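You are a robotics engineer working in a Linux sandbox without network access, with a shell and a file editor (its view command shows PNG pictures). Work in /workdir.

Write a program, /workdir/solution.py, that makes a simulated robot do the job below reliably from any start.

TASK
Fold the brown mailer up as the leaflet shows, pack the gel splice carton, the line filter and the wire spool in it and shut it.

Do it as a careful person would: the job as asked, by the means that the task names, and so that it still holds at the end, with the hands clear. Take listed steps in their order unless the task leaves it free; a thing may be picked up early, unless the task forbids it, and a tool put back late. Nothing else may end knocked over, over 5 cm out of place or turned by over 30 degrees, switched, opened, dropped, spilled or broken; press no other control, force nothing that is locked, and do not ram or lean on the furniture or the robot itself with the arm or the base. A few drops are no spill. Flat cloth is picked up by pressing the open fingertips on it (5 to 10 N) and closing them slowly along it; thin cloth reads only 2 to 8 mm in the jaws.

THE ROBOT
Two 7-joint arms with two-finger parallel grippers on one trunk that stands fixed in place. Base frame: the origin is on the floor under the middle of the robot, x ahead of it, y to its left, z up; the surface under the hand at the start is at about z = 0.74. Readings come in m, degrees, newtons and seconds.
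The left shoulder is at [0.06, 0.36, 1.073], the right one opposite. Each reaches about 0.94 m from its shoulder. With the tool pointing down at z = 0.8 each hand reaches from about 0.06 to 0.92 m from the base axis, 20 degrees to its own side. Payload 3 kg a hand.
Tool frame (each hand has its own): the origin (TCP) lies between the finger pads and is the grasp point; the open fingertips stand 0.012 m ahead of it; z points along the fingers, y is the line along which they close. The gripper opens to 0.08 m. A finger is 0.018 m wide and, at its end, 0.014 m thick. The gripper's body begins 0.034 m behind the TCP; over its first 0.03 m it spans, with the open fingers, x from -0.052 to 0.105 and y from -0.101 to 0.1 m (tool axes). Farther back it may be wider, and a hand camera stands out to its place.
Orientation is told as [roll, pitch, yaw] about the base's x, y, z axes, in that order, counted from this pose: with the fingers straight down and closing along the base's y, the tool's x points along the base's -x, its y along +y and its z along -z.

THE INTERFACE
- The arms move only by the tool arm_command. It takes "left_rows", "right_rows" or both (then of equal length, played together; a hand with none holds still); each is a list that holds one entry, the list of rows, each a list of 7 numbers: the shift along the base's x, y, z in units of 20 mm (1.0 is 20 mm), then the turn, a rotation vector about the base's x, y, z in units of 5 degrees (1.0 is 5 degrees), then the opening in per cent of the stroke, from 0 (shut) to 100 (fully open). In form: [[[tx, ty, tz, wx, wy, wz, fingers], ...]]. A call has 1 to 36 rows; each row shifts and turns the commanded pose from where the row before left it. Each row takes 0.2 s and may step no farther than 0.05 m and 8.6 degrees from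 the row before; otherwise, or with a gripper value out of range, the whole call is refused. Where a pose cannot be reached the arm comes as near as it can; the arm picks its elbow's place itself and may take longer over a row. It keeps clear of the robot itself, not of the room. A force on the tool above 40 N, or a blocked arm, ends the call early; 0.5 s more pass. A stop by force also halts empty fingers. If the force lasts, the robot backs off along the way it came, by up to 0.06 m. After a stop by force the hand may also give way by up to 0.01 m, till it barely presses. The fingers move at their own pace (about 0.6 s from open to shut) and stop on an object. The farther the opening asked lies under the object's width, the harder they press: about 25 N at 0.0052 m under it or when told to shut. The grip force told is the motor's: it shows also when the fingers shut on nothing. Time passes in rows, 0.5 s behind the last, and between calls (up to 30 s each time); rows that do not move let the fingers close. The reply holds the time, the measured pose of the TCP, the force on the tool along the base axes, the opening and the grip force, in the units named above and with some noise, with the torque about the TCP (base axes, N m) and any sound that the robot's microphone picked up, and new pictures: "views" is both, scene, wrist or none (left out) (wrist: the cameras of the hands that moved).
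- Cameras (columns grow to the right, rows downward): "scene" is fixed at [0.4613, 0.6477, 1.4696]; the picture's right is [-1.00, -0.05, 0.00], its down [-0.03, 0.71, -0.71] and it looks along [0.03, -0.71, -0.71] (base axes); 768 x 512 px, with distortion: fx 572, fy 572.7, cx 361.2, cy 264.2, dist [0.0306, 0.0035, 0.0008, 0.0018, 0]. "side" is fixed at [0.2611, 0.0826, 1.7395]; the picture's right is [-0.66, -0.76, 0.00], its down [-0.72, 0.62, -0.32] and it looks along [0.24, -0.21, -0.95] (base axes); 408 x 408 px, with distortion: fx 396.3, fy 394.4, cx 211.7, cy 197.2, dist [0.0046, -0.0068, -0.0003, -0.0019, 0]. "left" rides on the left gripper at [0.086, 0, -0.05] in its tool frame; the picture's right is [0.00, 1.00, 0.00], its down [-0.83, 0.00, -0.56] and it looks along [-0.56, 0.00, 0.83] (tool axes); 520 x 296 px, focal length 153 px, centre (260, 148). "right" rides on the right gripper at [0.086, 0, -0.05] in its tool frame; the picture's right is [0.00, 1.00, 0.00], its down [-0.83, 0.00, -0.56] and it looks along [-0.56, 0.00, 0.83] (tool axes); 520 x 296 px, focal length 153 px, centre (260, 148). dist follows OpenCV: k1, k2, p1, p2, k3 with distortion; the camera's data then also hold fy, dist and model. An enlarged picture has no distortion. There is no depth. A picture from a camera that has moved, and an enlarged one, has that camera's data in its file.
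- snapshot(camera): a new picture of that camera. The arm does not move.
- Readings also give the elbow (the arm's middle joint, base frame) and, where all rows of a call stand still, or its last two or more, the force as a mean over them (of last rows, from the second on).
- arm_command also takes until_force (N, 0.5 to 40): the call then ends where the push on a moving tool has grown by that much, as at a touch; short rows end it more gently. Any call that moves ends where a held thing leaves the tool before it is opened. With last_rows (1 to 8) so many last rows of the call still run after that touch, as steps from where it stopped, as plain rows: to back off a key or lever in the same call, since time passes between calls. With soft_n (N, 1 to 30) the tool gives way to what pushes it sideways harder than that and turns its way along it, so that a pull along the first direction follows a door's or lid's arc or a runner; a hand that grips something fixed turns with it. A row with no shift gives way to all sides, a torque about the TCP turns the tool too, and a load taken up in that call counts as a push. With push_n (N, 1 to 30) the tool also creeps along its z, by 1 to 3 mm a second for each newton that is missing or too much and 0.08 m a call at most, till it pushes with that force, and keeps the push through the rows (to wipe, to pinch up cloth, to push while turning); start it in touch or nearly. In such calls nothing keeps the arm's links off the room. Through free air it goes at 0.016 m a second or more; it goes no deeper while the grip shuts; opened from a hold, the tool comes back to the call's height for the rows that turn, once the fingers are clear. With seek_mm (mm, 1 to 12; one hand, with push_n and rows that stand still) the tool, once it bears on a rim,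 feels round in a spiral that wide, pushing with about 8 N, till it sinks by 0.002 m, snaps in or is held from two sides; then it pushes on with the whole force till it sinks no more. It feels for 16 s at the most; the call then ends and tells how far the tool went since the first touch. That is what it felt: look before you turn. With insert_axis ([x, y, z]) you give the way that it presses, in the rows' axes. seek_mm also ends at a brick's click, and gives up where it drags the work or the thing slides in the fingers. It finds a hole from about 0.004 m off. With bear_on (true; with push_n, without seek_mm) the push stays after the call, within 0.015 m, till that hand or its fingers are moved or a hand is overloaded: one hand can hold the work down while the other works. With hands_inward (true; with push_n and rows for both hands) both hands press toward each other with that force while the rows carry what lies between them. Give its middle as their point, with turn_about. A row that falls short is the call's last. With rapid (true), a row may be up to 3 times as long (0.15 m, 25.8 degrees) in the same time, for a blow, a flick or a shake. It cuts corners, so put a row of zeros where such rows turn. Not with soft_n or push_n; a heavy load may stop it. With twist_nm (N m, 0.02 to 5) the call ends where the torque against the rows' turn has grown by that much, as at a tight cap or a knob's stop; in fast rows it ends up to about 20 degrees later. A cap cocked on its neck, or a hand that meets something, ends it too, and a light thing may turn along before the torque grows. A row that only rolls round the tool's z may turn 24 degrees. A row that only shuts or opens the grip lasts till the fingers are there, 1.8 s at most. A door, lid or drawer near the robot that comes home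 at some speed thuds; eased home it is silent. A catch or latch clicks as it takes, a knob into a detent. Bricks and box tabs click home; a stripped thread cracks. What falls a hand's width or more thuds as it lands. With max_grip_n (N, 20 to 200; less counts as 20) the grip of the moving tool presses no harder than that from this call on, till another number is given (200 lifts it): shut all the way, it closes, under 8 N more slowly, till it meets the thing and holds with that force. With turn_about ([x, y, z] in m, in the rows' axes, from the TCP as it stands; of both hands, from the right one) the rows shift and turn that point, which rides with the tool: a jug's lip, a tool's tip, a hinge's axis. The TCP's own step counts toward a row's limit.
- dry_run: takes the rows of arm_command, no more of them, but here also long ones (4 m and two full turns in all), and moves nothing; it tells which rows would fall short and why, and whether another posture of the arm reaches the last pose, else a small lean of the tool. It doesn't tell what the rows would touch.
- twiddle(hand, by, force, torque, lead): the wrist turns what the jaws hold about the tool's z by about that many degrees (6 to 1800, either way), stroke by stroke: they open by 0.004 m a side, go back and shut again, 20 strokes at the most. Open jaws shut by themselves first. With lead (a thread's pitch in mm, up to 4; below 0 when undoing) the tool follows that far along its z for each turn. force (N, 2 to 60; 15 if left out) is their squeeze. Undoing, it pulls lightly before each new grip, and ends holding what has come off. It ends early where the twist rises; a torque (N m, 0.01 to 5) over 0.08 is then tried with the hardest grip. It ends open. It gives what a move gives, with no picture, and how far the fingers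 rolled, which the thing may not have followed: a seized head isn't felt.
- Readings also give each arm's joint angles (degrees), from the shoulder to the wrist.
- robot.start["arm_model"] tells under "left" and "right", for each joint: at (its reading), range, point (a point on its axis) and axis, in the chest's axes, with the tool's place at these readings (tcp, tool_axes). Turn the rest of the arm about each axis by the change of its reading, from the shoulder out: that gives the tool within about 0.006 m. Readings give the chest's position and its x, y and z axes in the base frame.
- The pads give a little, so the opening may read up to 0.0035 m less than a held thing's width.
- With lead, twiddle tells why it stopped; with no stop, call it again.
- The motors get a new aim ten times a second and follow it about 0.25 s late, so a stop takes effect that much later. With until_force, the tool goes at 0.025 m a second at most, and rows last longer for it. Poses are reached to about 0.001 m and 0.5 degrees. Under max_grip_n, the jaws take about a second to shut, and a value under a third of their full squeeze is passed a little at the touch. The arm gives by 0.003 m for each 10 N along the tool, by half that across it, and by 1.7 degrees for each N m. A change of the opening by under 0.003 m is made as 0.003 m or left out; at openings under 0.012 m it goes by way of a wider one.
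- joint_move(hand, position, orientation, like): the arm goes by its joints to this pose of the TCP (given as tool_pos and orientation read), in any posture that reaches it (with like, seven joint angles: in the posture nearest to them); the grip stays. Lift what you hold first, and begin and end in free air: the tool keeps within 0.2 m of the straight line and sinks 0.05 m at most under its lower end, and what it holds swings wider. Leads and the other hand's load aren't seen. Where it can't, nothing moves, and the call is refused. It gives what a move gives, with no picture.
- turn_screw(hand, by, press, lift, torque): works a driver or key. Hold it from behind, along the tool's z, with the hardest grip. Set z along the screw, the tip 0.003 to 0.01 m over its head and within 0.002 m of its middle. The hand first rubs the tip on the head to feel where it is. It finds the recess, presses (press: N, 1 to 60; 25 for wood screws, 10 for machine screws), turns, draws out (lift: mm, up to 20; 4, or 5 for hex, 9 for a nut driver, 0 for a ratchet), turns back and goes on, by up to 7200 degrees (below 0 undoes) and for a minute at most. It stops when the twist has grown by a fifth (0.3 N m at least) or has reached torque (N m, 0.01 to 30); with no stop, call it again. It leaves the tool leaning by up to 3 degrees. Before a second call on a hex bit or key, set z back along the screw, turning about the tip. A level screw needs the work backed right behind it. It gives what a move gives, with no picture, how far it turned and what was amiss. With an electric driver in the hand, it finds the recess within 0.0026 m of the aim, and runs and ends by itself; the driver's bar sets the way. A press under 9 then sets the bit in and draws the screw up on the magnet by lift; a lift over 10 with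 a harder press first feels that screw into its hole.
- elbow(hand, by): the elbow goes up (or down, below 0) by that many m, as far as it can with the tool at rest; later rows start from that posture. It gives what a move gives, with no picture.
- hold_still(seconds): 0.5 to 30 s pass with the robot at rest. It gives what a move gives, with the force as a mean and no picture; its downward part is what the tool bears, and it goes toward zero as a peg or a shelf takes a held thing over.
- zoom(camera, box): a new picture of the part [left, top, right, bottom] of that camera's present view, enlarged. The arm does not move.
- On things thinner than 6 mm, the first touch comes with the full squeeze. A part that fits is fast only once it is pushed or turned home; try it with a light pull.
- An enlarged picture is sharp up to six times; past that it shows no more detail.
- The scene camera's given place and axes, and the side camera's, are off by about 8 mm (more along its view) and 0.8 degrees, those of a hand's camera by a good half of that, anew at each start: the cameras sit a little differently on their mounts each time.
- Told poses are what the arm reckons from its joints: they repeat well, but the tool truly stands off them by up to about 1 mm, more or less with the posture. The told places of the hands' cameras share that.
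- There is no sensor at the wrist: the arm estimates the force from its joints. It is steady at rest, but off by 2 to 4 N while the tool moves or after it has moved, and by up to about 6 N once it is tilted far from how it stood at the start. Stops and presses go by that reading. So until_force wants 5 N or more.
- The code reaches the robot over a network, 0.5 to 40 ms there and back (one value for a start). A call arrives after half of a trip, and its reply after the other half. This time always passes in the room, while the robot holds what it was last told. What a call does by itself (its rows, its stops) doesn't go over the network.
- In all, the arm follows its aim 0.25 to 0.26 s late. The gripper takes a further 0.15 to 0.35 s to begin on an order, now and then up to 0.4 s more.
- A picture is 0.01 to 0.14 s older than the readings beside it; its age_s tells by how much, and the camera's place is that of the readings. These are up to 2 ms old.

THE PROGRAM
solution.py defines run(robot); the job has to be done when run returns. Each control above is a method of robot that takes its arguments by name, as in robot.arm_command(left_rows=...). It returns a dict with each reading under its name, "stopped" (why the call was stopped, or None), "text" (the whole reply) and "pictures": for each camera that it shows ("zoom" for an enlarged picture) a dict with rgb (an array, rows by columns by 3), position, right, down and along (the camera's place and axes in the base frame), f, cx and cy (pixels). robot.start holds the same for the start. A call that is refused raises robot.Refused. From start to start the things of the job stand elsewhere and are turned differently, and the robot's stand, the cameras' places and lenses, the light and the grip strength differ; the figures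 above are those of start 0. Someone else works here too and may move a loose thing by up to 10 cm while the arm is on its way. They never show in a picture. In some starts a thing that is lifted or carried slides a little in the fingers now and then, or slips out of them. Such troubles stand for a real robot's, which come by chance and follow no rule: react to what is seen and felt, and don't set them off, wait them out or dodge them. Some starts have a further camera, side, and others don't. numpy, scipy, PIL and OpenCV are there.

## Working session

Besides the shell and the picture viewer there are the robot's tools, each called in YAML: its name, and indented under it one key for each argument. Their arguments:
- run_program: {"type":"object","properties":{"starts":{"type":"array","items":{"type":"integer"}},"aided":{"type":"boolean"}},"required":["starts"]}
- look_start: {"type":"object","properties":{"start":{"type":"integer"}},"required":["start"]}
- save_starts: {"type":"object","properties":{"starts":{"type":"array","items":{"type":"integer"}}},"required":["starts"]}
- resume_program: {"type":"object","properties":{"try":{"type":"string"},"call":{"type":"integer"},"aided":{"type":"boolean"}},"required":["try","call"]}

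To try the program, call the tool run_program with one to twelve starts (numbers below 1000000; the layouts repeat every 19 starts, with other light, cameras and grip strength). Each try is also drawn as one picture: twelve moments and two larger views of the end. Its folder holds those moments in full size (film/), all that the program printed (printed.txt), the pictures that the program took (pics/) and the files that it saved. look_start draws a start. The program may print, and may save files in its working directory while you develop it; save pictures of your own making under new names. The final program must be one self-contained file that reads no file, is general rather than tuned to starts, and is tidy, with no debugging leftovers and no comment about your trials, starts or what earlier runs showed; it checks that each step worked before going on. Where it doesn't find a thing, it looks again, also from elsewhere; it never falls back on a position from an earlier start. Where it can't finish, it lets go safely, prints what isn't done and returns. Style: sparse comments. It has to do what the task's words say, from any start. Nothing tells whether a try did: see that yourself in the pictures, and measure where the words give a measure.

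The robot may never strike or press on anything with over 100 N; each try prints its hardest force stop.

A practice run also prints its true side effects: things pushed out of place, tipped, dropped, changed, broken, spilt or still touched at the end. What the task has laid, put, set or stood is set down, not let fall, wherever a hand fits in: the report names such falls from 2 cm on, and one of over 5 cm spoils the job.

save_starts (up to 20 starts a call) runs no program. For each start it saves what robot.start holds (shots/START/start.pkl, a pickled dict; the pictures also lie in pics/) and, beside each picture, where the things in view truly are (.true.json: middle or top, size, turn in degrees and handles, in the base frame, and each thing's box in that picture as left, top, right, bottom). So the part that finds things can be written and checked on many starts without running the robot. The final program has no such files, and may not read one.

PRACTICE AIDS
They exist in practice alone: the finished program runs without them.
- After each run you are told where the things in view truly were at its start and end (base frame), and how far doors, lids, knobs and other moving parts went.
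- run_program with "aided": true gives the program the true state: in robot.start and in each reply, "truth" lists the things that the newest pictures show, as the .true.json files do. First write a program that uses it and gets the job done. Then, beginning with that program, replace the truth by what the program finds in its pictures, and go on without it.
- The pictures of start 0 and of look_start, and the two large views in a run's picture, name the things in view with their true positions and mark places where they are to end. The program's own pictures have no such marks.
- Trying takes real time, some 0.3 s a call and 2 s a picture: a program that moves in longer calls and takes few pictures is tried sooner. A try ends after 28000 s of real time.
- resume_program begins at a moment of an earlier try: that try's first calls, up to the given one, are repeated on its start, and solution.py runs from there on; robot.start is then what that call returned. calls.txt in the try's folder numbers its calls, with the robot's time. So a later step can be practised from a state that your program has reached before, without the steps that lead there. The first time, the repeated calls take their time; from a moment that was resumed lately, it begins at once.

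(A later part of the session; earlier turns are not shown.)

```bash
cd /workdir && wc -l src/* dev/* 2>/dev/null; cat src/a_core.py
```

```text
   247 src/a_core.py
   363 src/b_vision.py
   124 src/c_look.py
   243 src/d_place.py
   299 src/e_fold.py
    69 src/f_job.py
    35 dev/aid.py
    22 dev/e1.py
    19 dev/e10.py
    25 dev/e11.py
    15 dev/e12.py
    19 dev/e13.py
    16 dev/e14.py
    17 dev/e2.py
    22 dev/e3.py
    21 dev/e4.py
    16 dev/e5.py
    19 dev/e6.py
    22 dev/e7.py
    24 dev/e8.py
    22 dev/e9.py
    12 dev/exp.py
    15 dev/geo.py
    82 dev/hook.py
    14 dev/layouts.py
     2 dev/lg
   107 dev/lib0.py
    36 dev/main.py
     5 dev/marks
     4 dev/mk
     9 dev/names.py
    21 dev/s1.py
    29 dev/s2.py
     7 dev/s3.py
    14 dev/sheet.py
    23 dev/t1.py
     7 dev/t2.py
    15 dev/t3.py
    12 dev/t4.py
     7 dev/t5.py
    15 dev/t6.py
    17 dev/topview.py
    10 dev/v.py
    22 dev/v1.py
  2144 total
"""Folds the brown mailer, packs the three parts and shuts it.

Lengths are mm and angles degrees. The mailer's frame has its origin on the table under the
middle of the base, y toward the lid, x to the right and z up.
"""
from collections import namedtuple

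import cv2
import numpy as np
from scipy.optimize import least_squares
from scipy.spatial.transform import Rotation

X, Y, Z = np.eye(3)
DOWN = np.diag([-1.0, 1.0, -1.0])
HANDS = ('left', 'right')
SIDE = {'left': -1, 'right': 1}
OTHER = {'left': 'right', 'right': 'left'}
TABLE = 740.0

Pose = namedtuple('Pose', 'p R gap', defaults=(None, None, None))
STILL = Pose()


class Trouble(Exception):
    """A step did not work."""


def sin(a):
    return np.sin(np.radians(a))


def cos(a):
    return np.cos(np.radians(a))


def unit(v):
    return np.asarray(v, float) / np.linalg.norm(v)


def turn(rotvec):
    return Rotation.from_rotvec(np.radians(rotvec)).as_matrix()


def rotvec(R):
    return Rotation.from_matrix(R).as_rotvec(degrees=True)


def wrap(a, period=360):
    return (a + period / 2) % period - period / 2


def steps(a, b, step):
    """Values from a (left out) to b, at most step apart."""
    return np.linspace(a, b, max(1, int(np.ceil(abs(b - a) / step))) + 1)[1:]


def blend(a, b, angle):
    return a * cos(angle) + b * sin(angle)


class Frame:
    """A frame on the table; a mirrored one lets the left hand do what is written for the right."""

    def __init__(self, origin, axes):
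        self.origin, self.axes = np.asarray(origin, float), axes

    @classmethod
    def on_table(cls, x, y, yaw):
        return cls((x, y, TABLE), turn(yaw * Z))

    @property
    def yaw(self):
        return np.degrees(np.arctan2(self.axes[1, 0], self.axes[0, 0]))

    def side(self, hand):
        return Frame(self.origin, self.axes * [SIDE[hand], 1, 1])

    def turned(self, pivot, by):
        R = turn(by)
        return Frame(self.point(pivot - R @ pivot), self.axes @ R)

    def point(self, p):
        return self.origin + np.asarray(p, float) @ self.axes.T

    def local(self, p):
        return (np.asarray(p, float) - self.origin) @ self.axes

    def pose(self, tcp, up, camera, gap=None):
        """up points from the fingertips to the wrist, camera toward the hand camera's side."""
        z = -unit(self.axes @ up)
        x = self.axes @ camera
        x = unit(x - z * (x @ z))
        return Pose(self.point(tcp), np.c_[x, np.cross(z, x), z], gap)

    def tips(self, at, up, camera, gap=None):
        return self.pose(np.asarray(at, float) + 12 * unit(up), up, camera, gap)


def backed(pose, by, gap=None):
    """The pose drawn back along the fingers."""
    return Pose(pose.p - by * pose.R[:, 2], pose.R, pose.gap if gap is None else gap)


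def shifted(pose, by, gap=None):
    return Pose(pose.p + by, pose.R, pose.gap if gap is None else gap)


class Arms:
    MID_YAW = {'left': -63, 'right': 55}
    SHOULDER = {'left': np.array([60, 360, 1073]), 'right': np.array([60, -360, 1073])}

    def __init__(self, robot):
        self.robot, self.last = robot, robot.start
        self.aim = {h: self.measured(h)._replace(gap=min(80, self.width(h))) for h in HANDS}
        self.clicks = 0
        self.unsure = set()

    def measured(self, hand):
        R = Rotation.from_euler('xyz', self.last[hand + '_orientation'], degrees=True).as_matrix()
        return Pose(1000 * np.array(self.last[hand + '_tool_pos']), R @ DOWN)

    def width(self, hand):
        return 1000 * self.last[hand + '_width']

    def force(self, hand):
        return np.array(self.last[hand + '_contact_force'])

    def note(self, reply):
        self.last = reply
        self.clicks += 'click' in reply['text']

    def resync(self, hand):
        """After a stop or a press the aim is where the tool stands, less the arm's give."""
        p, R, _ = self.measured(hand)
        f, z = self.force(hand), R[:, 2]
        self.aim[hand] = Pose(p - 0.15 * (f + z * (z @ f)), R, self.aim[hand].gap)
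        self.unsure.add(hand)

    def plan(self, paths, step, swing):
        """Rows that take each hand through its poses, the hands keeping time with each other."""
        aim = dict(self.aim)
        rows = {h: [] for h in paths}
        for i in range(max(map(len, paths.values()))):
            legs = {}
            for h, path in paths.items():
                goal = path[i] if i < len(path) else STILL
                goal = Pose(*(old if new is None else new for old, new in zip(aim[h], goal)))
                legs[h] = goal.p - aim[h].p, rotvec(goal.R @ aim[h].R.T), np.clip(goal.gap / 0.8, 0, 100)
                aim[h] = goal
            size = max(max(np.linalg.norm(d) / step, np.linalg.norm(r) / swing) for d, r, _ in legs.values())
            n = max(1, int(np.ceil(size - 1e-6)))
            for h, (d, r, gap) in legs.items():
                rows[h] += [[float(v) for v in (*d / n / 20, *r / n / 5, gap)]] * n
        return rows, aim

    def move(self, paths, step=40, swing=8, **options):
        """Plays the paths; tells whether they ran to their end."""
        rows, self.aim = self.plan(paths, step, swing)
        count = len(rows[next(iter(rows))])
        for i in range(0, count, 36):
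            self.note(self.robot.arm_command(**{h + '_rows': [r[i:i + 36]] for h, r in rows.items()}, **options))
            short, stopped = 'out of reach' in self.last['text'], self.last['stopped']
            if short or stopped or 'push_n' in options:
                for h in rows:
                    self.resync(h)
                if short:
                    raise Trouble('a pose is out of reach: ' + [l for l in self.last['text'].split('\n') if 'out of reach' in l][0][:200])
                if stopped and ('limit' in stopped or 'block' in stopped):
                    raise Trouble('a hand ran into something: ' + stopped[:80])
                return not stopped
        return True

    def go(self, hand, *path, **options):
        return self.move({hand: path}, **options)

    def insist(self, hand, *path, **options):
        """Like go, for moves in which the fingers may lose touch with what they squeeze."""
        for _ in range(6):
            if self.go(hand, *path, **options):
                return
            if 'held thing' not in self.last['stopped']:
                break
        raise Trouble('the %s hand is held up' % hand)

    def grip(self, hand, gap):
        self.go(hand, Pose(gap=gap), STILL, STILL)

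    def press(self, hand, force):
        """Lowers the hand onto what lies just under it and keeps bearing on that."""
        if self.go(hand, shifted(self.aim[hand], -14 * Z), step=1.5, until_force=6):
            raise Trouble('nothing was felt under the %s hand' % hand)
        self.lean_on(hand, force)

    def lean_on(self, hand, force, rows=8, gap=None):
        """Pushes straight down, and goes on doing so till the hand is moved."""
        self.insist(hand, *[Pose(gap=gap)] * rows, push_n=force, bear_on=True, insert_axis=[0, 0, -1])

    def bear_down(self, hand, force):
        for _ in range(8):
            missing = force - self.force(hand)[2]
            if missing < 2:
                break
            self.go(hand, shifted(self.aim[hand], -min(2, 0.2 * missing) * Z), STILL, STILL)

    def wait(self, seconds):
        self.note(self.robot.hold_still(seconds=seconds))

    def yaw_and_lean(self, hand, R):
        up = -R[:, 2]
        axis = np.cross(Z, up)
        lean = axis / max(np.linalg.norm(axis), 1e-9) * np.degrees(np.arccos(np.clip(up[2], -1, 1)))
        flat = turn(-lean) @ R @ DOWN
        yaw = np.degrees(np.arctan2(flat[1, 0], flat[0, 0]))
        return self.MID_YAW[hand] + wrap(yaw - self.MID_YAW[hand]), lean

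    def reach(self, hand, pose):
        return np.linalg.norm(pose.p - 207 * pose.R[:, 2] - self.SHOULDER[hand], axis=-1)

    def strained(self, hand, pose, room=0):
        """Whether the wrist would lie too near to the shoulder, or too far from it."""
        return abs(self.reach(hand, pose) - 552) > 230 - room

    def eased(self, hand, pose):
        away = unit(np.cross(Z, pose.p - self.SHOULDER[hand])) * np.sign(552 - self.reach(hand, pose))
        for _ in range(20):
            if self.strained(hand, pose, 6):
                pose = pose._replace(R=turn(2 * away) @ pose.R)
        return pose

    def arc(self, hand, start, goal):
        """A straight way along which the wrist turns the way round that its joints allow."""
        (a, u), (b, v) = self.yaw_and_lean(hand, start.R), self.yaw_and_lean(hand, goal.R)
        shares = steps(0, 1, 1 / max(1, abs(b - a) / 23, np.linalg.norm(v - u) / 23, np.linalg.norm(goal.p - start.p) / 140))
        return [self.eased(hand, Pose(start.p + t * (goal.p - start.p), turn(u + t * (v - u)) @ turn((a + t * (b - a)) * Z) @ DOWN, goal.gap))
                for t in shares]

    def travel(self, goals):
        """Moves through free air; goals holds a list of poses for each hand."""
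        unsure = self.unsure & set(goals)
        if unsure:
            self.wait(0.5)
            self.aim.update({h: self.measured(h)._replace(gap=self.aim[h].gap) for h in unsure})
            self.unsure -= unsure
        paths = {}
        for h, poses in goals.items():
            paths[h] = [q for a, b in zip([self.aim[h], *poses], poses) for q in self.arc(h, a, b)]
        self.move(paths, step=48, swing=8.4)
```

```bash
cd /workdir && cat src/b_vision.py
```

```text
Panel = namedtuple('Panel', 'parent outward hinge outline')


def cut_blank():
    """The flat blank's panels, parents first; each folds up about a hinge that far along outward."""
    def symmetric(*half):
        return np.array([*half, *[(-x, y) for x, y in half[::-1] if x]])

    panels = {
        'base': Panel(None, None, 0, symmetric((88.3, -51.5), (88.3, 51.5))),
        'front': Panel('base', -Y, 51.5, symmetric((85, -51.5), (85, -117.7), (11.3, -117.7), (8, -109.7), (0, -106.4))),
        'back': Panel('base', Y, 51.5, symmetric((85, 51.5), (85, 118.4))),
        'lid': Panel('back', Y, 118.4, symmetric((77.1, 118.4), (77.1, 218))),
        'tuck': Panel('lid', Y, 218, symmetric((72, 218), (72, 257), (69, 268), (61, 276), (50, 278.4)))}
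    ear = np.array([(85, 53.5), (127, 54), (131.8, 58.5), (131.8, 100), (106, 115.2), (85, 115.3)])
    wing = np.array([(77.1, 121), (100, 128), (120, 145.5), (134.4, 162.5), (134.4, 191), (77.1, 211)])
    for hand, s in SIDE.items():
        def strip(a, b, near, far):
            return np.array([(a, -near), (b, -far), (b, far), (a, near)])

        for name, parent, hinge, outline in (
                ('front ear', 'front', 85, ear * [1, -1]), ('back ear', 'back', 85, ear), ('wing', 'lid', 77.1, wing),
                ('outer', 'base', 88.3, strip(88.3, 155.2, 52.5, 52.5)), ('top', hand + ' outer', 155.2, strip(155.2, 162.1, 48, 48)),
                ('inner', hand + ' top', 162.1, strip(162.1, 226.5, 48, 45.5))):
            panels[hand + ' ' + name] = Panel(parent, s * X, hinge, outline * [s, 1])
    return panels


PANELS = cut_blank()
BLANK_MIDDLE = np.array([0, 43.0, 0])
Table = namedtuple('Table', 'frame left right')
Match = namedtuple('Match', 'names points uv normals offset found')
Fit = namedtuple('Fit', 'box folds agree')
Part = namedtuple('Part', 'name length width height tint stripes')
CARTON = Part('gel splice carton', 66, 44, 17, 'blue', (('blue', -11), ('white', 19)))
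FILTER = Part('line filter', 56, 36, 18, 'white', (('white', -15), ('white', 15)))
SPOOL = Part('wire spool', 50, 50, 17, 'red', (('red', -9), ('red', 9)))
PARTS = (CARTON, FILTER, SPOOL)


def panel_frames(box, folds):
    frames = {}
    for name, (parent, outward, hinge, _) in PANELS.items():
        frames[name] = frames.get(parent, box)
        if folds.get(name):
            frames[name] = frames[name].turned(hinge * outward + 1.5 * Z, folds[name] * np.cross(outward, Z))
    return frames


def at_height(points, z):
    return np.c_[points, np.full(len(points), z)]


def along_outline(outline, spacing):
    """Evenly spaced points on a polygon, with the direction of its side at each."""
    points, ways = [], []
    for a, b in zip(outline, np.roll(outline, -1, 0)):
        n = max(1, int(np.linalg.norm(b - a) / spacing))
        points += [a + (b - a) * (i + 0.5) / n for i in range(n)]
        ways += [unit(b - a)] * n
    return np.array(points), np.array(ways)


def corners(*spans):
    return np.array(np.meshgrid(*spans), float).reshape(len(spans), -1).T


def sample(image, uv):
    """The image's values at these pixels; 0 outside it."""
    image, count = np.asarray(image, np.float32), uv[..., 0].size
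    rows = np.resize(uv.astype(np.float32), (count // 1024 + 1, 1024, 2))
    values = cv2.remap(image, rows, None, cv2.INTER_LINEAR).reshape(-1, *image.shape[2:])
    return values[:count].reshape(uv.shape[:-1] + image.shape[2:])


def fill(mask, uv, value=1):
    cv2.fillPoly(mask, [np.round(8 * np.clip(uv, -9000, 9000)).astype(np.int32)], value, shift=3)


class Eye:
    """What is learnt of a hand camera: the shift and turn that correct its told place, and how it shows the table."""

    def __init__(self):
        self.mount, self.table = np.zeros(6), None


class View:
    """A hand camera's picture, less what the fingers and the other hand hide."""
    HAND = (((-14, 14), (-66, 66), (-34, 14)), ((-54, 34), (-104, 104), (-110, -32)),
            ((0, 108), (-20, 20), (-110, -32)), ((-60, 60), (-60, 60), (-300, -100)))
    FINGER_SLOPE = 0.34

    def __init__(self, picture, eye, other=None):
        self.told = Frame(1000 * np.array(picture['position']), np.c_[picture['right'], picture['down'], picture['along']])
        self.f, self.centre = picture['f'], np.array([picture['cx'], picture['cy']]) - 0.5
        self.rgb = picture['rgb'].astype(np.float32)
        self.mount = eye.mount
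        self.shape = self.rgb.shape[:2]
        self.pixels = np.dstack(np.meshgrid(np.arange(self.shape[1]), np.arange(self.shape[0])))
        self.clear = (self.pixels[..., 1] < self.centre[1] + self.FINGER_SLOPE * self.f).astype(np.uint8)
        for spans in self.HAND if other else ():
            block = Frame(other.p, other.R).point(corners(*spans))
            if self.camera().local(block)[:, 2].min() > 5:
                fill(self.clear, cv2.convexHull(self.project(block).astype(np.float32))[:, 0], 0)
        self.unhidden = self.clear.copy()
        self.balance(eye)

    def balance(self, eye):
        """Tells each pixel's colour against the table's, which is the commonest near-grey in the picture."""
        logs = np.log(self.rgb + 8)
        mix = np.array([[1, 0, -1], [-0.5, 1, -0.5], [1 / 3, 1 / 3, 1 / 3]], np.float32)
        tones = logs @ mix.T
        spot = self.on_plane(self.pixels)
        near = tones[(self.clear > 0) & (np.abs(spot[..., 0] - 580) < 300) & (np.abs(spot[..., 1]) < 400)]
        if eye.table is None:
            eye.table = np.median(near[(np.abs(near[:, 0]) < 0.3) & (near[:, 2] > np.log(60))], 0)
        table = eye.table
        for _ in range(3):
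            grey = near[(np.abs(near - table) < (0.1, 0.05, 0.4)).all(1)]
            table = np.median(grey, 0) if len(grey) > 3000 else table
        self.tones = tones - table
        warm, green, light = np.moveaxis(self.tones, 2, 0)
        self.grey = (np.abs(warm) < 0.18) & (np.abs(green) < 0.1) & (light > -0.8)
        self.card = np.clip(warm / 0.45, 0, 1) * np.clip(2 + 10 * green, 0, 1)
        size = (int(160 * self.f / (self.told.origin[2] - TABLE)) | 1,) * 2
        bare = (self.grey & (self.clear > 0)).astype(np.float32)
        around = cv2.blur(light * bare, size) / (cv2.blur(bare, size) + 0.01)
        self.tints = {'red': (green < -0.2) & (warm > 0.45), 'blue': (warm < -0.42) & (light < -0.2),
                      'white': (np.abs(warm) < 0.25) & (light > around + 0.08)}

    def keep_to(self, table):
        """Leaves out what is not seen against the table: the floor is as brown as the card."""
        x, y, _ = np.moveaxis(table.frame.local(self.on_plane(self.pixels)), 2, 0)
        self.clear &= (y > 3) & (x < table.right - 3) & (x > table.left - 70)
        return self

    def camera(self, mount=None):
        mount = self.mount if mount is None else mount
        return Frame(self.told.point(mount[:3]), self.told.axes @ turn(mount[3:]))

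    def project(self, points, mount=None):
        p = self.camera(mount).local(points)
        return self.centre + self.f * p[..., :2] / np.maximum(p[..., 2:], 1)

    def on_plane(self, uv, height=0):
        camera = self.camera()
        slopes = (uv - self.centre) / self.f
        rays = np.concatenate([slopes, np.ones_like(slopes[..., :1])], -1) @ camera.axes.T
        return camera.origin + rays * (TABLE + height - camera.origin[2]) / np.minimum(rays[..., 2:], -1e-3)

    def silhouette(self, box, folds):
        mask = np.zeros(self.shape, np.uint8)
        for name, frame in panel_frames(box, folds).items():
            for z in (0, 1.5, 3):
                fill(mask, self.project(frame.point(at_height(PANELS[name].outline, z))))
        return mask

    def misfit(self, box, folds):
        """How many pixels speak against the mailer standing so."""
        mask = self.silhouette(box, folds)
        near = cv2.dilate(mask, np.ones((121, 121))) & self.clear
        wrong = near & np.where(mask, self.grey, self.card > 0.6)
        return int(cv2.morphologyEx(wrong.astype(np.uint8), cv2.MORPH_OPEN, np.ones((3, 3))).sum())

    def find_steps(self, image, uv, normals, reach):
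        """Along each normal: how far away the image drops most steeply, and by how much."""
        offsets = np.arange(-2 * np.ceil(reach) - 5, 2 * np.ceil(reach) + 6) / 2
        profile = sample(image, uv[:, None] + offsets[:, None] * normals[:, None])
        kernel = np.array([[1, 2, 3, 3, 0, -3, -3, -2, -1]], np.float32) / 9
        drop = cv2.filter2D(profile, -1, kernel)[:, 4:-4]
        offsets = offsets[4:-4]
        best = 1 + np.argmax((drop - 0.25 * np.abs(offsets) / reach)[:, 1:-1], 1)
        a, b, c = (drop[np.arange(len(uv)), best + i] for i in (-1, 0, 1))
        return offsets[best] + 0.25 * np.clip((a - c) / np.minimum(a - 2 * b + c, -1e-6), -2, 2), b

    def match_outline(self, box, folds, reach):
        """Pairs the points of the mailer's outline that should show against the table with the edges seen."""
        frames, mask = panel_frames(box, folds), self.silhouette(box, folds)
        names, points, uv, ways = [], [], [], []
        for name, panel in PANELS.items():
            flat, way = along_outline(panel.outline, 5)
            faces = [at_height(flat, z) for z in (0, 3)]
            low, high = (self.project(frames[name].point(face)) for face in faces)
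            side = self.project(frames[name].point(faces[0] + at_height(way, 0))) - low
            normal = side[:, ::-1] * [1, -1] / np.linalg.norm(side, axis=1, keepdims=True).clip(1e-9)
            for n in (normal, -normal):
                upper = (((high - low) * n).sum(1) > 0)[:, None]
                names += [name] * len(flat)
                points.append(np.where(upper, faces[1], faces[0]))
                uv.append(np.where(upper, high, low))
                ways.append(n)
        names, points, uv, normals = np.array(names), np.vstack(points), np.vstack(uv), np.vstack(ways)
        beyond = uv[:, None] + np.array([1.5, 3, 4.5])[:, None] * normals[:, None]
        keep = (sample(mask, beyond).max(1) < 0.5) & (sample(mask, uv - 2 * normals) > 0.5)
        keep &= (sample(self.clear, uv - 3 * normals) > 0.99) & (sample(self.clear, beyond[:, 2]) > 0.99)
        names, points, uv, normals = names[keep], points[keep], uv[keep], normals[keep]
        if not keep.any():
            raise Trouble('the mailer is not in view')
        scale = self.f / np.linalg.norm(box.origin - self.told.origin)
        offset, drop = self.find_steps(self.card, uv, normals, max(2, reach * scale))
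        return Match(names, points, uv + offset[:, None] * normals, normals / scale, offset / scale, drop > 0.35)


def fit_mailer(views, box, folds, loose=None, calibrate=False, reaches=(20, 14, 9, 6, 4, 3)):
    """Moves the mailer, its loose folds (name: spread) and perhaps the camera's mount till the outline lies on the edges seen."""
    loose = loose or {}
    spread = np.array([100, 100, 50, *loose.values(), *([4, 4, 4, 0.5, 0.5, 0.5] if calibrate else [])], float)

    def state(v):
        moved = Frame(box.point([v[0], v[1], 0]), box.axes @ turn(v[2] * Z))
        return moved, {**folds, **{n: folds.get(n, 0) + d for n, d in zip(loose, v[3:])}}, v[-6:] if calibrate else None

    def errors(v, matches):
        moved, bent, mount = state(v)
        frames = panel_frames(moved, bent)
        origins, axes = (np.array([getattr(f, key) for f in frames.values()]) for key in ('origin', 'axes'))
        out = []
        for view, (index, m) in zip(views, matches):
            points = origins[index] + np.einsum('nij,nj->ni', axes[index], m.points)
            out.append(((view.project(points, mount) - m.uv) * m.normals).sum(1)[m.found])
        return np.concatenate(out)

    v = np.zeros(len(spread))
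    for reach in reaches:
        matches = [view.match_outline(*state(v)[:2], reach) for view in views]
        matches = [(np.array([list(PANELS).index(n) for n in m.names]), m) for m in matches]
        for _ in range(3):
            e = errors(v, matches)
            slopes = np.array([errors(v + 0.01 * d, matches) - e for d in np.eye(len(v))]).T / 0.01
            weight = 0.2 / (1 + (4 * e / reach) ** 2)
            v -= np.linalg.solve(slopes.T * weight @ slopes + np.diag(spread ** -2), slopes.T * weight @ e + v / spread ** 2)
        if calibrate:
            views[0].mount[:] = v[-6:]
    moved, bent, _ = state(v)
    matches = [view.match_outline(moved, bent, 4) for view in views]
    return Fit(moved, bent, np.concatenate([m.found & (np.abs(m.offset) < 2.5) for m in matches]).mean())


def seen(views, images, points):
    """The mean of the views' images at these points; 0 where none of them sees the point."""
    total = count = 0
    for view, image in zip(views, images):
        value, clear = np.moveaxis(sample(np.dstack([image, view.clear]), view.project(points)), -1, 0)
        total, count = total + value * (clear > 0.99), count + (clear > 0.99)
    return total / np.maximum(count, 1)


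def scan(score, centre, radius, step, yaws):
    """The best frame, and its score, among a grid of places and turns."""
    places = centre + at_height(corners(*[np.arange(-radius, radius + 1, step)] * 2), 0)
    scores = np.array([score(places[:, None], turn(yaw * Z)) for yaw in yaws])
    i, j = np.unravel_index(scores.argmax(), scores.shape)
    return Frame(places[j], turn(yaws[i] * Z)), scores[i, j]


def find_table(views):
    """The bare table top: a frame on its front edge with y away from the robot, and its two ends."""
    cells = np.dstack(np.broadcast_arrays(*np.meshgrid(np.arange(150, 900, 4), np.arange(-700, 700, 4)), TABLE))
    grey = (seen(views, [v.grey for v in views], cells) > 0.6).astype(np.uint8)
    grey = cv2.morphologyEx(grey, cv2.MORPH_OPEN, np.ones((5, 5)))
    rows = np.flatnonzero(grey.any(1))
    if len(rows) < 60:
        raise Trouble('the table is not in view')
    x, y, _ = cells[rows, grey[rows].argmax(1)].T
    lines = corners(np.arange(150, 550, 2), np.arange(-0.3, 0.3, 0.005))
    a, b = lines[(np.abs(x - lines[:, :1] - lines[:, 1:] * y) < 4).sum(1).argmax()]
    frame = fit_edge(views, Frame.on_table(a, 0, -90 - np.degrees(np.arctan(b))))
    x, y, _ = frame.local(cells[grey > 0]).T
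    count, bins = np.histogram(x[(y > 10) & (y < 330)], np.arange(-700, 700, 8))
    return Table(frame, *bins[np.flatnonzero(count > 0.3 * count.max())[[0, -1]] + (0, 1)])


def fit_edge(views, frame):
    line = at_height(corners(np.arange(-450, 450, 5), [0]), 0)
    for reach in (4, 2):
        found = []
        for view in views:
            uv, inner = (view.project(frame.point(line + d)) for d in (0, Y))
            normals = (uv - inner) / np.linalg.norm(uv - inner, axis=1, keepdims=True).clip(1e-9)
            offset, drop = view.find_steps(view.grey, uv, normals, reach)
            keep = (drop > 0.7) & (sample(view.clear, uv + 5 * normals) * sample(view.clear, uv - 5 * normals) > 0.99)
            found.append(frame.local(view.on_plane(uv + offset[:, None] * normals))[keep])
        x, y, _ = np.vstack(found).T
        if len(x) < 20 or np.ptp(x) < 300:
            break
        a, b = least_squares(lambda v: v[0] + v[1] * x - y, (0, 0), loss='cauchy').x
        frame = Frame(frame.point(a * Y), frame.axes @ turn(np.degrees(np.arctan(b)) * Z))
    return frame


def search_mailer(views, guess, folds, radius, swing):
    """Roughly where the mailer, so folded, covers the brown in the views and leaves the rest free."""
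    inside, outside = [], []
    for name, frame in panel_frames(guess, folds).items():
        outline = PANELS[name].outline
        points, ways = along_outline(outline, 40)
        out = 12 * ways[:, ::-1] * [1, -1] * np.sign(cv2.contourArea(outline.astype(np.float32), True))
        inside.append(frame.point(at_height(points - out, 1.5)))
        outside.append(frame.point(at_height(points + out, 1.5)))
    inside, outside = np.vstack(inside), np.vstack(outside)
    if folds:
        rim = sample(views[0].silhouette(guess, folds), views[0].project(outside)) == 0
    else:
        rim = np.array([not covered(guess.local(p)) for p in outside])
    points = guess.local(np.vstack([inside[rim], outside[rim]])) - BLANK_MIDDLE
    votes = [np.sign(view.card - 0.45) for view in views]

    def score(places, R):
        return seen(views, votes, places + points @ R.T) @ np.repeat([1, -1], rim.sum())

    middle, _ = scan(score, guess.point(BLANK_MIDDLE), radius, 14, guess.yaw + np.arange(-swing, swing + 1, 7.5))
    middle, _ = scan(score, middle.origin, 16, 4, middle.yaw + np.arange(-8, 9, 2))
    return Frame(middle.point(-BLANK_MIDDLE), middle.axes)


def covered(point):
    return any(cv2.pointPolygonTest(p.outline.astype(np.float32), tuple(point[:2]), False) >= 0 for p in PANELS.values())


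def top_outline(part, grow=0):
    if part is SPOOL:
        angles = np.arange(0, 360, 15)
        return at_height((part.width / 2 + grow) * np.c_[cos(angles), sin(angles)], part.height)
    points, ways = along_outline(corners((-0.5, 0.5), (-0.5, 0.5))[[0, 1, 3, 2]] * [part.length, part.width], 7)
    return at_height(points + grow * ways[:, ::-1] * [1, -1], part.height)


def shows(view, part, places, R):
    """The share of the part's colours that is seen on its top, if it lies so."""
    lines = [(tint, at_height(corners(np.linspace(-0.3, 0.3, 9) * part.length * (0.7 if part is SPOOL else 1), [y]), part.height))
             for tint, y in part.stripes]
    return np.mean([sample(view.tints[tint], view.project(places + line @ R.T)).mean(-1) for tint, line in lines], 0)


def find_part(views, part, allowed, centre, radius):
    """The frame under a part's middle, x along its length; None where it is not seen."""
    images = [view.tints[part.tint] for view in views]
    disc = at_height(corners(*[np.arange(-15, 16, 6)] * 2), part.height)
    ring = top_outline(SPOOL, 25)

    def blob(places, _):
        return (seen(views, images, places + disc).mean(1) - seen(views, images, places + ring).mean(1)) * allowed(places[:, 0])

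    rough, share = scan(blob, centre, radius, 5, [0])
    if share < 0.3:
        return None
    view = max(views, key=lambda v: (sample(v.clear, v.project(rough.point(ring))).mean().round(1),
                                     -np.linalg.norm(v.told.origin - rough.origin)))
    blur = max(1.5, 1.2 * np.linalg.norm(view.told.origin - rough.origin) / view.f)
    inner, outer = (top_outline(part, d - 5.5 * (part is SPOOL)) for d in (-blur, blur))

    def outline(places, R):
        a, b = (sample(view.tones, view.project(places + points @ R.T)) for points in (inner, outer))
        step = {CARTON: np.linalg.norm(a - b, axis=2), FILTER: (a - b)[..., 2], SPOOL: (a - b)[..., 0]}[part]
        return (step / (np.abs(step) + 0.25)).mean(1) + 0.25 * shows(view, part, places, R)

    turns = {CARTON: 360, FILTER: 180, SPOOL: 0}[part]
    place, _ = scan(outline, rough.origin, 20, 2, np.arange(0, turns + 1, 5))
    place, fit = scan(outline, place.origin, 3, 0.75, place.yaw + (np.arange(-5, 6) if turns else np.zeros(1)))
    place.q=(round(share,2),round(fit,2))
    return place
```

```bash
cd /workdir && cat src/c_look.py src/d_place.py
```

```text
class Looker:
    """Keeps track of the table, the mailer and the parts."""
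    ZOOM = [110, 0, 410, 200]

    def __init__(self, robot):
        self.robot, self.arms = robot, Arms(robot)
        self.eyes = {hand: Eye() for hand in HANDS}
        self.table = self.box = None
        self.folds, self.places = {}, {}

    def done(self, fold):
        return self.folds.get(fold, 0) > 60

    def view(self, hand):
        picture = self.robot.zoom(camera=hand, box=self.ZOOM)['pictures']['zoom']
        view = View(picture, self.eyes[hand], self.arms.measured(OTHER[hand]))
        return view.keep_to(self.table) if self.table else view

    def level(self, hand, at):
        return Frame(at, self.table.frame.axes).side(hand)

    def rest(self, hand):
        at = self.box.point(BLANK_MIDDLE)
        return self.level(hand, [max(at[0], 440), *at[1:]]).pose((310, -63, 240), Z, X - Y)

    def over(self, hand, pose):
        """Takes the hand above the pose by a way that stays high."""
        aim, high = self.arms.aim[hand], TABLE + 240
        way = [shifted(aim, (high - aim.p[2]) * Z), shifted(pose, (high - pose.p[2]) * Z)]
        self.arms.travel({hand: [*way, pose] if self.folds and np.linalg.norm((aim.p - pose.p)[:2]) > 60 else [pose]})

    def use(self, hand):
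        """Sends the other hand to its rest."""
        rest = self.rest(OTHER[hand])
        if np.linalg.norm(self.arms.aim[OTHER[hand]].p - rest.p) > 30:
            self.over(OTHER[hand], rest)

    def look(self, hand, at, bearing, height=260, gap=None):
        """Bearing 0 looks from the robot's side, 90 from the hand's own side."""
        toward = blend(-Y, X, bearing)
        self.arms.travel({hand: [self.level(hand, at).pose((0.6 * height - 56) * toward + height * Z, Z, toward, gap)]})
        return self.view(hand)

    def survey(self):
        """Finds the table, the blank and the parts, and learns each camera's mount from three views of the blank."""
        for x in (500, 440, 560):
            self.table = None
            self.arms.travel({h: [Frame.on_table(x, 0, -90).side(h).pose((180, 0, 440), blend(Z, Y, 15), -Y, 80)] for h in HANDS})
            wide = {hand: self.view(hand) for hand in HANDS}
            views = list(wide.values())
            self.table = table = find_table(views)
            middle = Frame(table.frame.point(((table.left + table.right) / 2, 180, 0)), table.frame.axes)
            self.box = search_mailer([view.keep_to(table) for view in views], middle, {}, 240, 180)
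            if all(self.calibrate(hand, wide[hand]) for hand in HANDS):
                for view in views:
                    view.clear = view.unhidden.copy()
                self.table = find_table(views)
                return [view.keep_to(self.table) for view in views]
        raise Trouble('the flat blank is not found')

    def calibrate(self, hand, wide):
        self.arms.travel({OTHER[hand]: [self.rest(OTHER[hand])]})
        views = [wide] + [self.look(hand, self.box.point(BLANK_MIDDLE), bearing) for bearing in (-20, 100)]
        fit = fit_mailer(views, self.box, {}, calibrate=True)
        if fit.agree < 0.85:
            self.eyes[hand].mount[:] = 0
            return False
        self.box = fit.box
        return True

    def locate(self, hand, bearings=(90, 50, 125), made=None):
        """Measures where the mailer stands and how its folds are set; returns those of the folds just made that are not seen."""
        made = made or {}
        folds = {**self.folds, **made}
        loose = {name: 6 for name, angle in folds.items() if angle != 90}
        if folds.get('back'):
            loose['lid'] = 6
        at = self.box.point(40 * Z if folds.get('back') else BLANK_MIDDLE)
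        for bearing in bearings:
            view = self.look(hand, at, bearing)
            fit = fit_mailer([view], self.box, folds, loose)
            if fit.agree < 0.8:
                rough = search_mailer([view], self.box, folds, 140, 45 if folds else 180)
                fit = max(fit, fit_mailer([view], rough, folds, loose), key=lambda f: f.agree)
            misfit = view.misfit(fit.box, fit.folds)
            undone = [name for name in made if view.misfit(fit.box, {**fit.folds, name: self.folds.get(name, 0)}) < misfit - 60]
            if undone:
                before = {**folds, **{name: self.folds.get(name, 0) for name in undone}}
                fit = fit_mailer([view], fit.box, before, {name: 6 for name in loose if before.get(name)})
            self.report(view, fit, undone)
            if fit.agree >= 0.65:
                self.box, self.folds = fit.box, {name: angle for name, angle in fit.folds.items() if angle}
                return undone
        raise Trouble('the mailer does not look as it should')

    def allowed(self, part):
        """Where on the table the part may be looked for."""
        def test(points):
            x, y, _ = self.table.frame.local(points).T
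            free = (y > 5) & (y < 450) & (x > self.table.left - 40) & (x < self.table.right)
            if part is FILTER and CARTON in self.places:
                free &= np.linalg.norm(points - self.places[CARTON].origin, axis=1) > 36
            return free
        return test

    def spot(self, part, views, near=None):
        """Notes where the views show the part, and tells whether they do."""
        centre, radius = (self.table.frame.point(220 * Y), 500) if near is None else (near, 130)
        place = find_part(views, part, self.allowed(part), centre, radius)
        if place:
            self.places[part] = place
        return bool(place)

    def seek(self, part):
        """Looks the whole table over for the part."""
        for y, x in ((120, 250), (330, 250), (220, 60)):
            for hand in HANDS[::1 if part is SPOOL else -1]:
                self.use(hand)
                view = self.look(hand, self.level(hand, self.table.frame.origin).point((x, y, 0)), 60)
                if self.spot(part, [view]):
                    return
        raise Trouble('the %s is not found' % part.name)


Push = namedtuple('Push', 'hand finger poses')
Hold = namedtuple('Hold', 'hand p R square')
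LEAFLET = 475
STAND = 190
SCOOP_DEPTH = 103


def flat(points):
    return points[..., 0] + 1j * points[..., 1]


def spatial(points, z=0):
    return np.stack(np.broadcast_arrays(points.real, points.imag, z), -1)


BLANK_POINTS = np.concatenate([flat(along_outline(p.outline, 20)[0]) for p in PANELS.values()])
BLANK_HULL = flat(cv2.convexHull(np.vstack([p.outline for p in PANELS.values()]).astype(np.float32))[:, 0])


class Pusher:
    """Plans fingertip pushes on the flat blank's edges.

    Points are complex numbers in the table's frame, and a pose is the blank's origin and its turn (radians).
    """
    CENTRE, SPREAD = 54j, 142
    EDGES = [(200 - 46.5j, 1j), (200 + 46.5j, -1j), (226.5 - 25j, -1), (226.5 + 25j, -1), (131.8 - 80j, -1), (131.8 + 82j, -1),
             (62 - 117.7j, 1j), (30 - 117.7j, 1j), (72 + 242j, -1), (30 + 278.4j, -1j), (278.4j, -1j)]

    def __init__(self, table, arms, goal):
        self.table, self.arms, self.goal = table, arms, goal

    def placed(self, origin, angle):
        miss = origin + 55 * np.exp(1j * angle) - 55 - self.goal
        return abs(miss.real) < 22 and abs(miss.imag) < 4 and abs(angle) < np.radians(5)

    def cost(self, origin, angle):
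        miss = origin + self.CENTRE * (np.exp(1j * angle) - 1) - self.goal
        return np.sqrt((miss.real / 3) ** 2 + miss.imag ** 2 + (self.SPREAD * wrap(angle, 2 * np.pi)) ** 2)

    def overstep(self, origin, angle):
        hull = origin[:, None] + np.exp(1j * angle)[:, None] * BLANK_HULL
        near = max(-80, STAND - self.table.frame.origin[0])
        out = [near - hull.imag, hull.imag - LEAFLET + 10, self.table.left - 40 - hull.real, hull.real - self.table.right - 30]
        drift = abs((origin + self.CENTRE * np.exp(1j * angle) - self.goal).real) - 45
        return np.max(out, (0, 2)).clip(0) + drift.clip(0)

    def options(self, origin, angle):
        """A steady push turns the blank about a fixed point, set by the lever about its centre of friction."""
        travel = np.r_[-9, 0:20:2, 20:250:10]
        for point, normal in self.EDGES + [(-np.conj(p), -np.conj(n)) for p, n in self.EDGES]:
            for slant in (-0.2, 0, 0.2):
                lever, force = point - self.CENTRE, normal * np.exp(1j * slant)
                spin = (np.conj(lever) * force).imag / self.SPREAD ** 2 + 1e-9
                pivot = self.CENTRE + 1j * force / spin
                turned = spin * travel.clip(0) / abs(force + 1j * spin * lever)
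                heading = np.exp(1j * (angle + turned))
                origins = origin + np.exp(1j * angle) * pivot - heading * pivot
                inward = heading * normal
                finger = origins + heading * point - inward * (14 * abs(inward.real) + 9 * abs(inward.imag) - travel.clip(None, 0))
                yield finger, origins, angle + turned

    def best(self, origin, angle):
        choices = []
        for finger, origins, angles in self.options(origin, angle):
            hand = 'right' if finger[0].real > origin.real else 'left'
            tcp = self.table.frame.point(spatial(finger, 13))
            barred = self.arms.strained(hand, Pose(tcp, DOWN)) | (tcp[:, 0] < STAND + 15) | (finger.imag > LEAFLET - 30)
            barred |= SIDE[hand] * (finger - origins).real < -110
            over = self.overstep(origins, angles)
            cost = self.cost(origins, angles) + 4 * (np.maximum.accumulate(over) - over[0]) + 1e6 * barred.cumsum()
            n = 3 + cost[2:].argmin()
            choices.append((cost[n - 1], Push(hand, finger[:n], list(zip(origins[:n], wrap(angles[:n], 2 * np.pi))))))
        return min(choices, key=lambda c: c[0])[1]

    def plan(self, origin, angle):
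        pushes = []
        while not self.placed(origin, angle) and len(pushes) < 14:
            pushes.append(self.best(origin, angle))
            origin, angle = pushes[-1].poses[-1]
        return pushes


def gripper_blocks(gap):
    """Boxes in the tool's frame that hold the fingers, the body, the camera and the wrist."""
    half = gap / 2
    blocks = [((-21, 21), (-100, 100), (-64, -34)), ((-52, 32), (-100, 100), (-110, -42)), ((0, 102), (-16, 16), (-110, -35)),
              ((-55, 55), (-55, 55), (-300, -100))]
    for s in (-1, 1):
        blocks += [((-9, 9), sorted((s * half, s * (half + 14))), (-8, 12)), ((-11, 11), sorted((s * half, s * (half + 26))), (-34, -8))]
    return np.array(blocks, float)


def clearance(pose, obstacles):
    blocks, points = gripper_blocks(pose.gap), Frame(pose.p, pose.R).local(obstacles)[:, None]
    out = np.maximum(blocks[..., 0] - points, points - blocks[..., 1])
    return (np.linalg.norm(out.clip(0), axis=2) + out.max(2).clip(None, 0)).min()


class Placer(Looker):
    """Brings the blank to the table's edge and handles the parts."""

    def side_of(self, point):
        return 'right' if self.table.frame.local(point)[0] > self.goal.real else 'left'

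    def obstacles(self, but):
        points = [self.table.frame.point([(x, LEAFLET + z / 2, z) for x in range(-240, 280, 10) for z in range(0, 240, 20)])]
        points += [place.point(top_outline(part, grow)) for part, place in self.places.items() if part is not but for grow in (0, -10)]
        for name, frame in panel_frames(self.box, self.folds).items():
            outline = frame.point(at_height(along_outline(PANELS[name].outline, 8)[0], 1.5))
            points.append(outline[outline[:, 2] > TABLE + 8])
        return np.vstack(points)

    def grasp_on(self, part, hand):
        """The best grasp, and whether it is square: upright and across the part's width."""
        place, obstacles, choices = self.places[part], self.obstacles(part), []
        for angle in range(0, 360, 30 if part is SPOOL else 90):
            yaw = wrap(place.yaw + angle)
            across = part is SPOOL or angle % 180 == 0
            gap = min(80, (part.width if across else part.length) + 16)
            for shift in (0, 7, -7, 14, -14) if across and part is not SPOOL else (0,):
                for lean in (0, -12, 12, -24, 24, -36) if abs(yaw - 25 * SIDE[hand]) <= 115 else ():
                    frame = Frame.on_table(*place.origin[:2], yaw)
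                    pose = frame.tips((shift, 0, 8.5), blend(Z, -X, lean), -X, gap)
                    flaws = 3 * (not across) + abs(lean) / 6 + abs(shift) / 14 + abs(yaw) / 200
                    score = min(clearance(pose, obstacles), 5) * 3 - flaws - 100 * self.arms.strained(hand, shifted(pose, 15 * Z))
                    choices.append((score, pose, across and not lean))
        score, pose, square = max(choices, key=lambda c: c[0])
        if score < -25:
            raise Trouble('the %s lies where no hand can take it' % part.name)
        return pose, square

    def take(self, part):
        """Looks at the part from close by, grips it and makes sure that it is held."""
        arms = self.arms
        for _ in range(6):
            place = self.places[part]
            hand = self.side_of(place.origin)
            self.use(hand)
            grasp, _ = self.grasp_on(part, hand)
            self.over(hand, shifted(grasp, 115 * Z))
            if not self.spot(part, [self.view(hand)], place.origin):
                self.seek(part)
                continue
            hover, (grasp, square) = grasp, self.grasp_on(part, hand)
            if np.linalg.norm(grasp.p - hover.p) > 25 or np.linalg.norm(rotvec(grasp.R @ hover.R.T)) > 40:
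                continue
            place = self.places[part]
            arms.travel({hand: [shifted(grasp, 60 * Z), shifted(grasp, 28 * Z)]})
            if shows(self.view(hand), part, place.origin, place.axes) > 0.45:
                if arms.go(hand, grasp, step=5, until_force=10):
                    width = part.width if grasp.gap < part.width + 17 else part.length
                    arms.grip(hand, width - 6)
                    if abs(arms.width(hand) - width + 1.3) < 2.8:
                        return Hold(hand, place.local(grasp.p), place.axes.T @ grasp.R, square)
                    arms.grip(hand, grasp.gap)
            arms.go(hand, shifted(arms.aim[hand], 15 * Z), step=15)
        raise Trouble('the %s cannot be gripped' % part.name)

    def holding(self, hold, place, lift=0):
        """The hand's pose with the held part at that place."""
        return Pose(place.point(hold.p + lift * Z), place.axes @ hold.R)

    def still_held(self, hand):
        return self.arms.width(hand) > self.arms.aim[hand].gap + 2

    def park(self, part, busy):
        """Sets the part down on a bare spot, clear of the busy points."""
        arms, frame = self.arms, self.table.frame
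        hold = self.take(part)
        hand, start = hold.hand, self.places[part]
        spots = flat(corners(np.arange(self.table.left + 20, self.table.right - 42, 10), np.arange(50, LEAFLET - 45, 10)))
        others = np.array([flat(frame.local(p.origin)) for other, p in self.places.items() if other is not part])
        room = np.minimum(abs(spots[:, None] - busy).min(1), abs(spots[:, None] - others).min(1) - 25)
        score = room.clip(None, 100) - 0.04 * abs(spots - flat(frame.local(start.origin)))
        obstacles = self.obstacles(part)
        yaw = min(frame.yaw + np.arange(90, 450, 30 if part is SPOOL else 180),
                  key=lambda yaw: abs(arms.yaw_and_lean(hand, turn(yaw * Z) @ hold.R)[0] - 10 * SIDE[hand]))
        for spot in spots[np.argsort(-score)]:
            place = Frame.on_table(*frame.point(spatial(spot))[:2], yaw)
            down = self.holding(hold, place)._replace(gap=arms.aim[hand].gap + 20)
            if clearance(down, obstacles) > 8 and not arms.strained(hand, down, 40):
                break
        arms.go(hand, shifted(arms.aim[hand], 30 * Z), step=15)
        arms.travel({hand: [self.holding(hold, place, 30)]})
        held = self.still_held(hand)
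        if held:
            arms.go(hand, self.holding(hold, place, 12), step=15)
            arms.go(hand, self.holding(hold, place, 0.5), step=4, until_force=8)
            self.places[part] = place
        arms.grip(hand, down.gap)
        arms.go(hand, shifted(arms.aim[hand], 40 * Z), step=20)
        self.over(hand, shifted(arms.aim[hand], 75 * Z))
        if not self.spot(part, [self.view(hand)], place.origin):
            self.seek(part)

    def work_zone(self):
        """Where the blank and the fingertips will sweep over the table while it is folded."""
        hands = np.array([240, 265, 285, 285 + 25j, 285 - 25j, 180 + 86j, 170 + 125j, 160 - 85j])
        points = np.r_[BLANK_POINTS, hands, -hands.conj()]
        return np.concatenate([points + self.goal.real + 1j * y for y in np.linspace(SCOOP_DEPTH, self.depth, 4)])

    def place_blank(self):
        """Pushes the blank till its front wall overhangs the table's edge, first moving what lies in its way."""
        arms, frame = self.arms, self.table.frame
        pusher, parked = Pusher(self.table, arms, self.goal), []
        for _ in range(30):
            pushes = pusher.plan(flat(frame.local(self.box.origin)), np.radians(wrap(self.box.yaw - frame.yaw)))
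            busy = np.concatenate([self.work_zone(), *[push.finger for push in pushes],
                                   *[o + np.exp(1j * a) * BLANK_POINTS for push in pushes for o, a in push.poses[::3]]])
            blocking = [part for part, place in self.places.items() if parked.count(part) < 2
                        and abs(flat(frame.local(place.origin)) - busy).min() < part.length / 2 + 22]
            if blocking:
                parked.append(blocking[0])
                self.park(blocking[0], busy)
                self.use(self.side_of(self.box.origin))
                self.locate(self.side_of(self.box.origin), (0, 60, 100))
            elif pushes:
                self.push(pushes[0])
                self.locate(pushes[0].hand, (0, 60, 100))
            else:
                return
        raise Trouble('the blank does not come to the table edge')

    def push(self, push):
        arms, hand = self.arms, push.hand
        way = [self.table.frame.tips(p, Z, -Y, 0) for p in spatial(push.finger, 1)]
        self.use(hand)
        arms.travel({hand: [shifted(way[0], 70 * Z), shifted(way[0], 30 * Z)]})
        arms.go(hand, shifted(way[0], 12 * Z), step=10)
        if arms.go(hand, way[0], step=3, until_force=8):
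            arms.go(hand, *way[1:], step=5, until_force=14)
        arms.go(hand, shifted(arms.aim[hand], 30 * Z), step=15)

    def set_up(self):
        views = self.survey()
        table = self.table
        self.goal = np.clip((table.left + table.right) / 2 - 35, -25, 25) + 1j * SCOOP_DEPTH
        self.depth = np.clip(440 - table.frame.origin[0], 78, 170)
        for part in PARTS:
            if not self.spot(part, views):
                self.seek(part)
```

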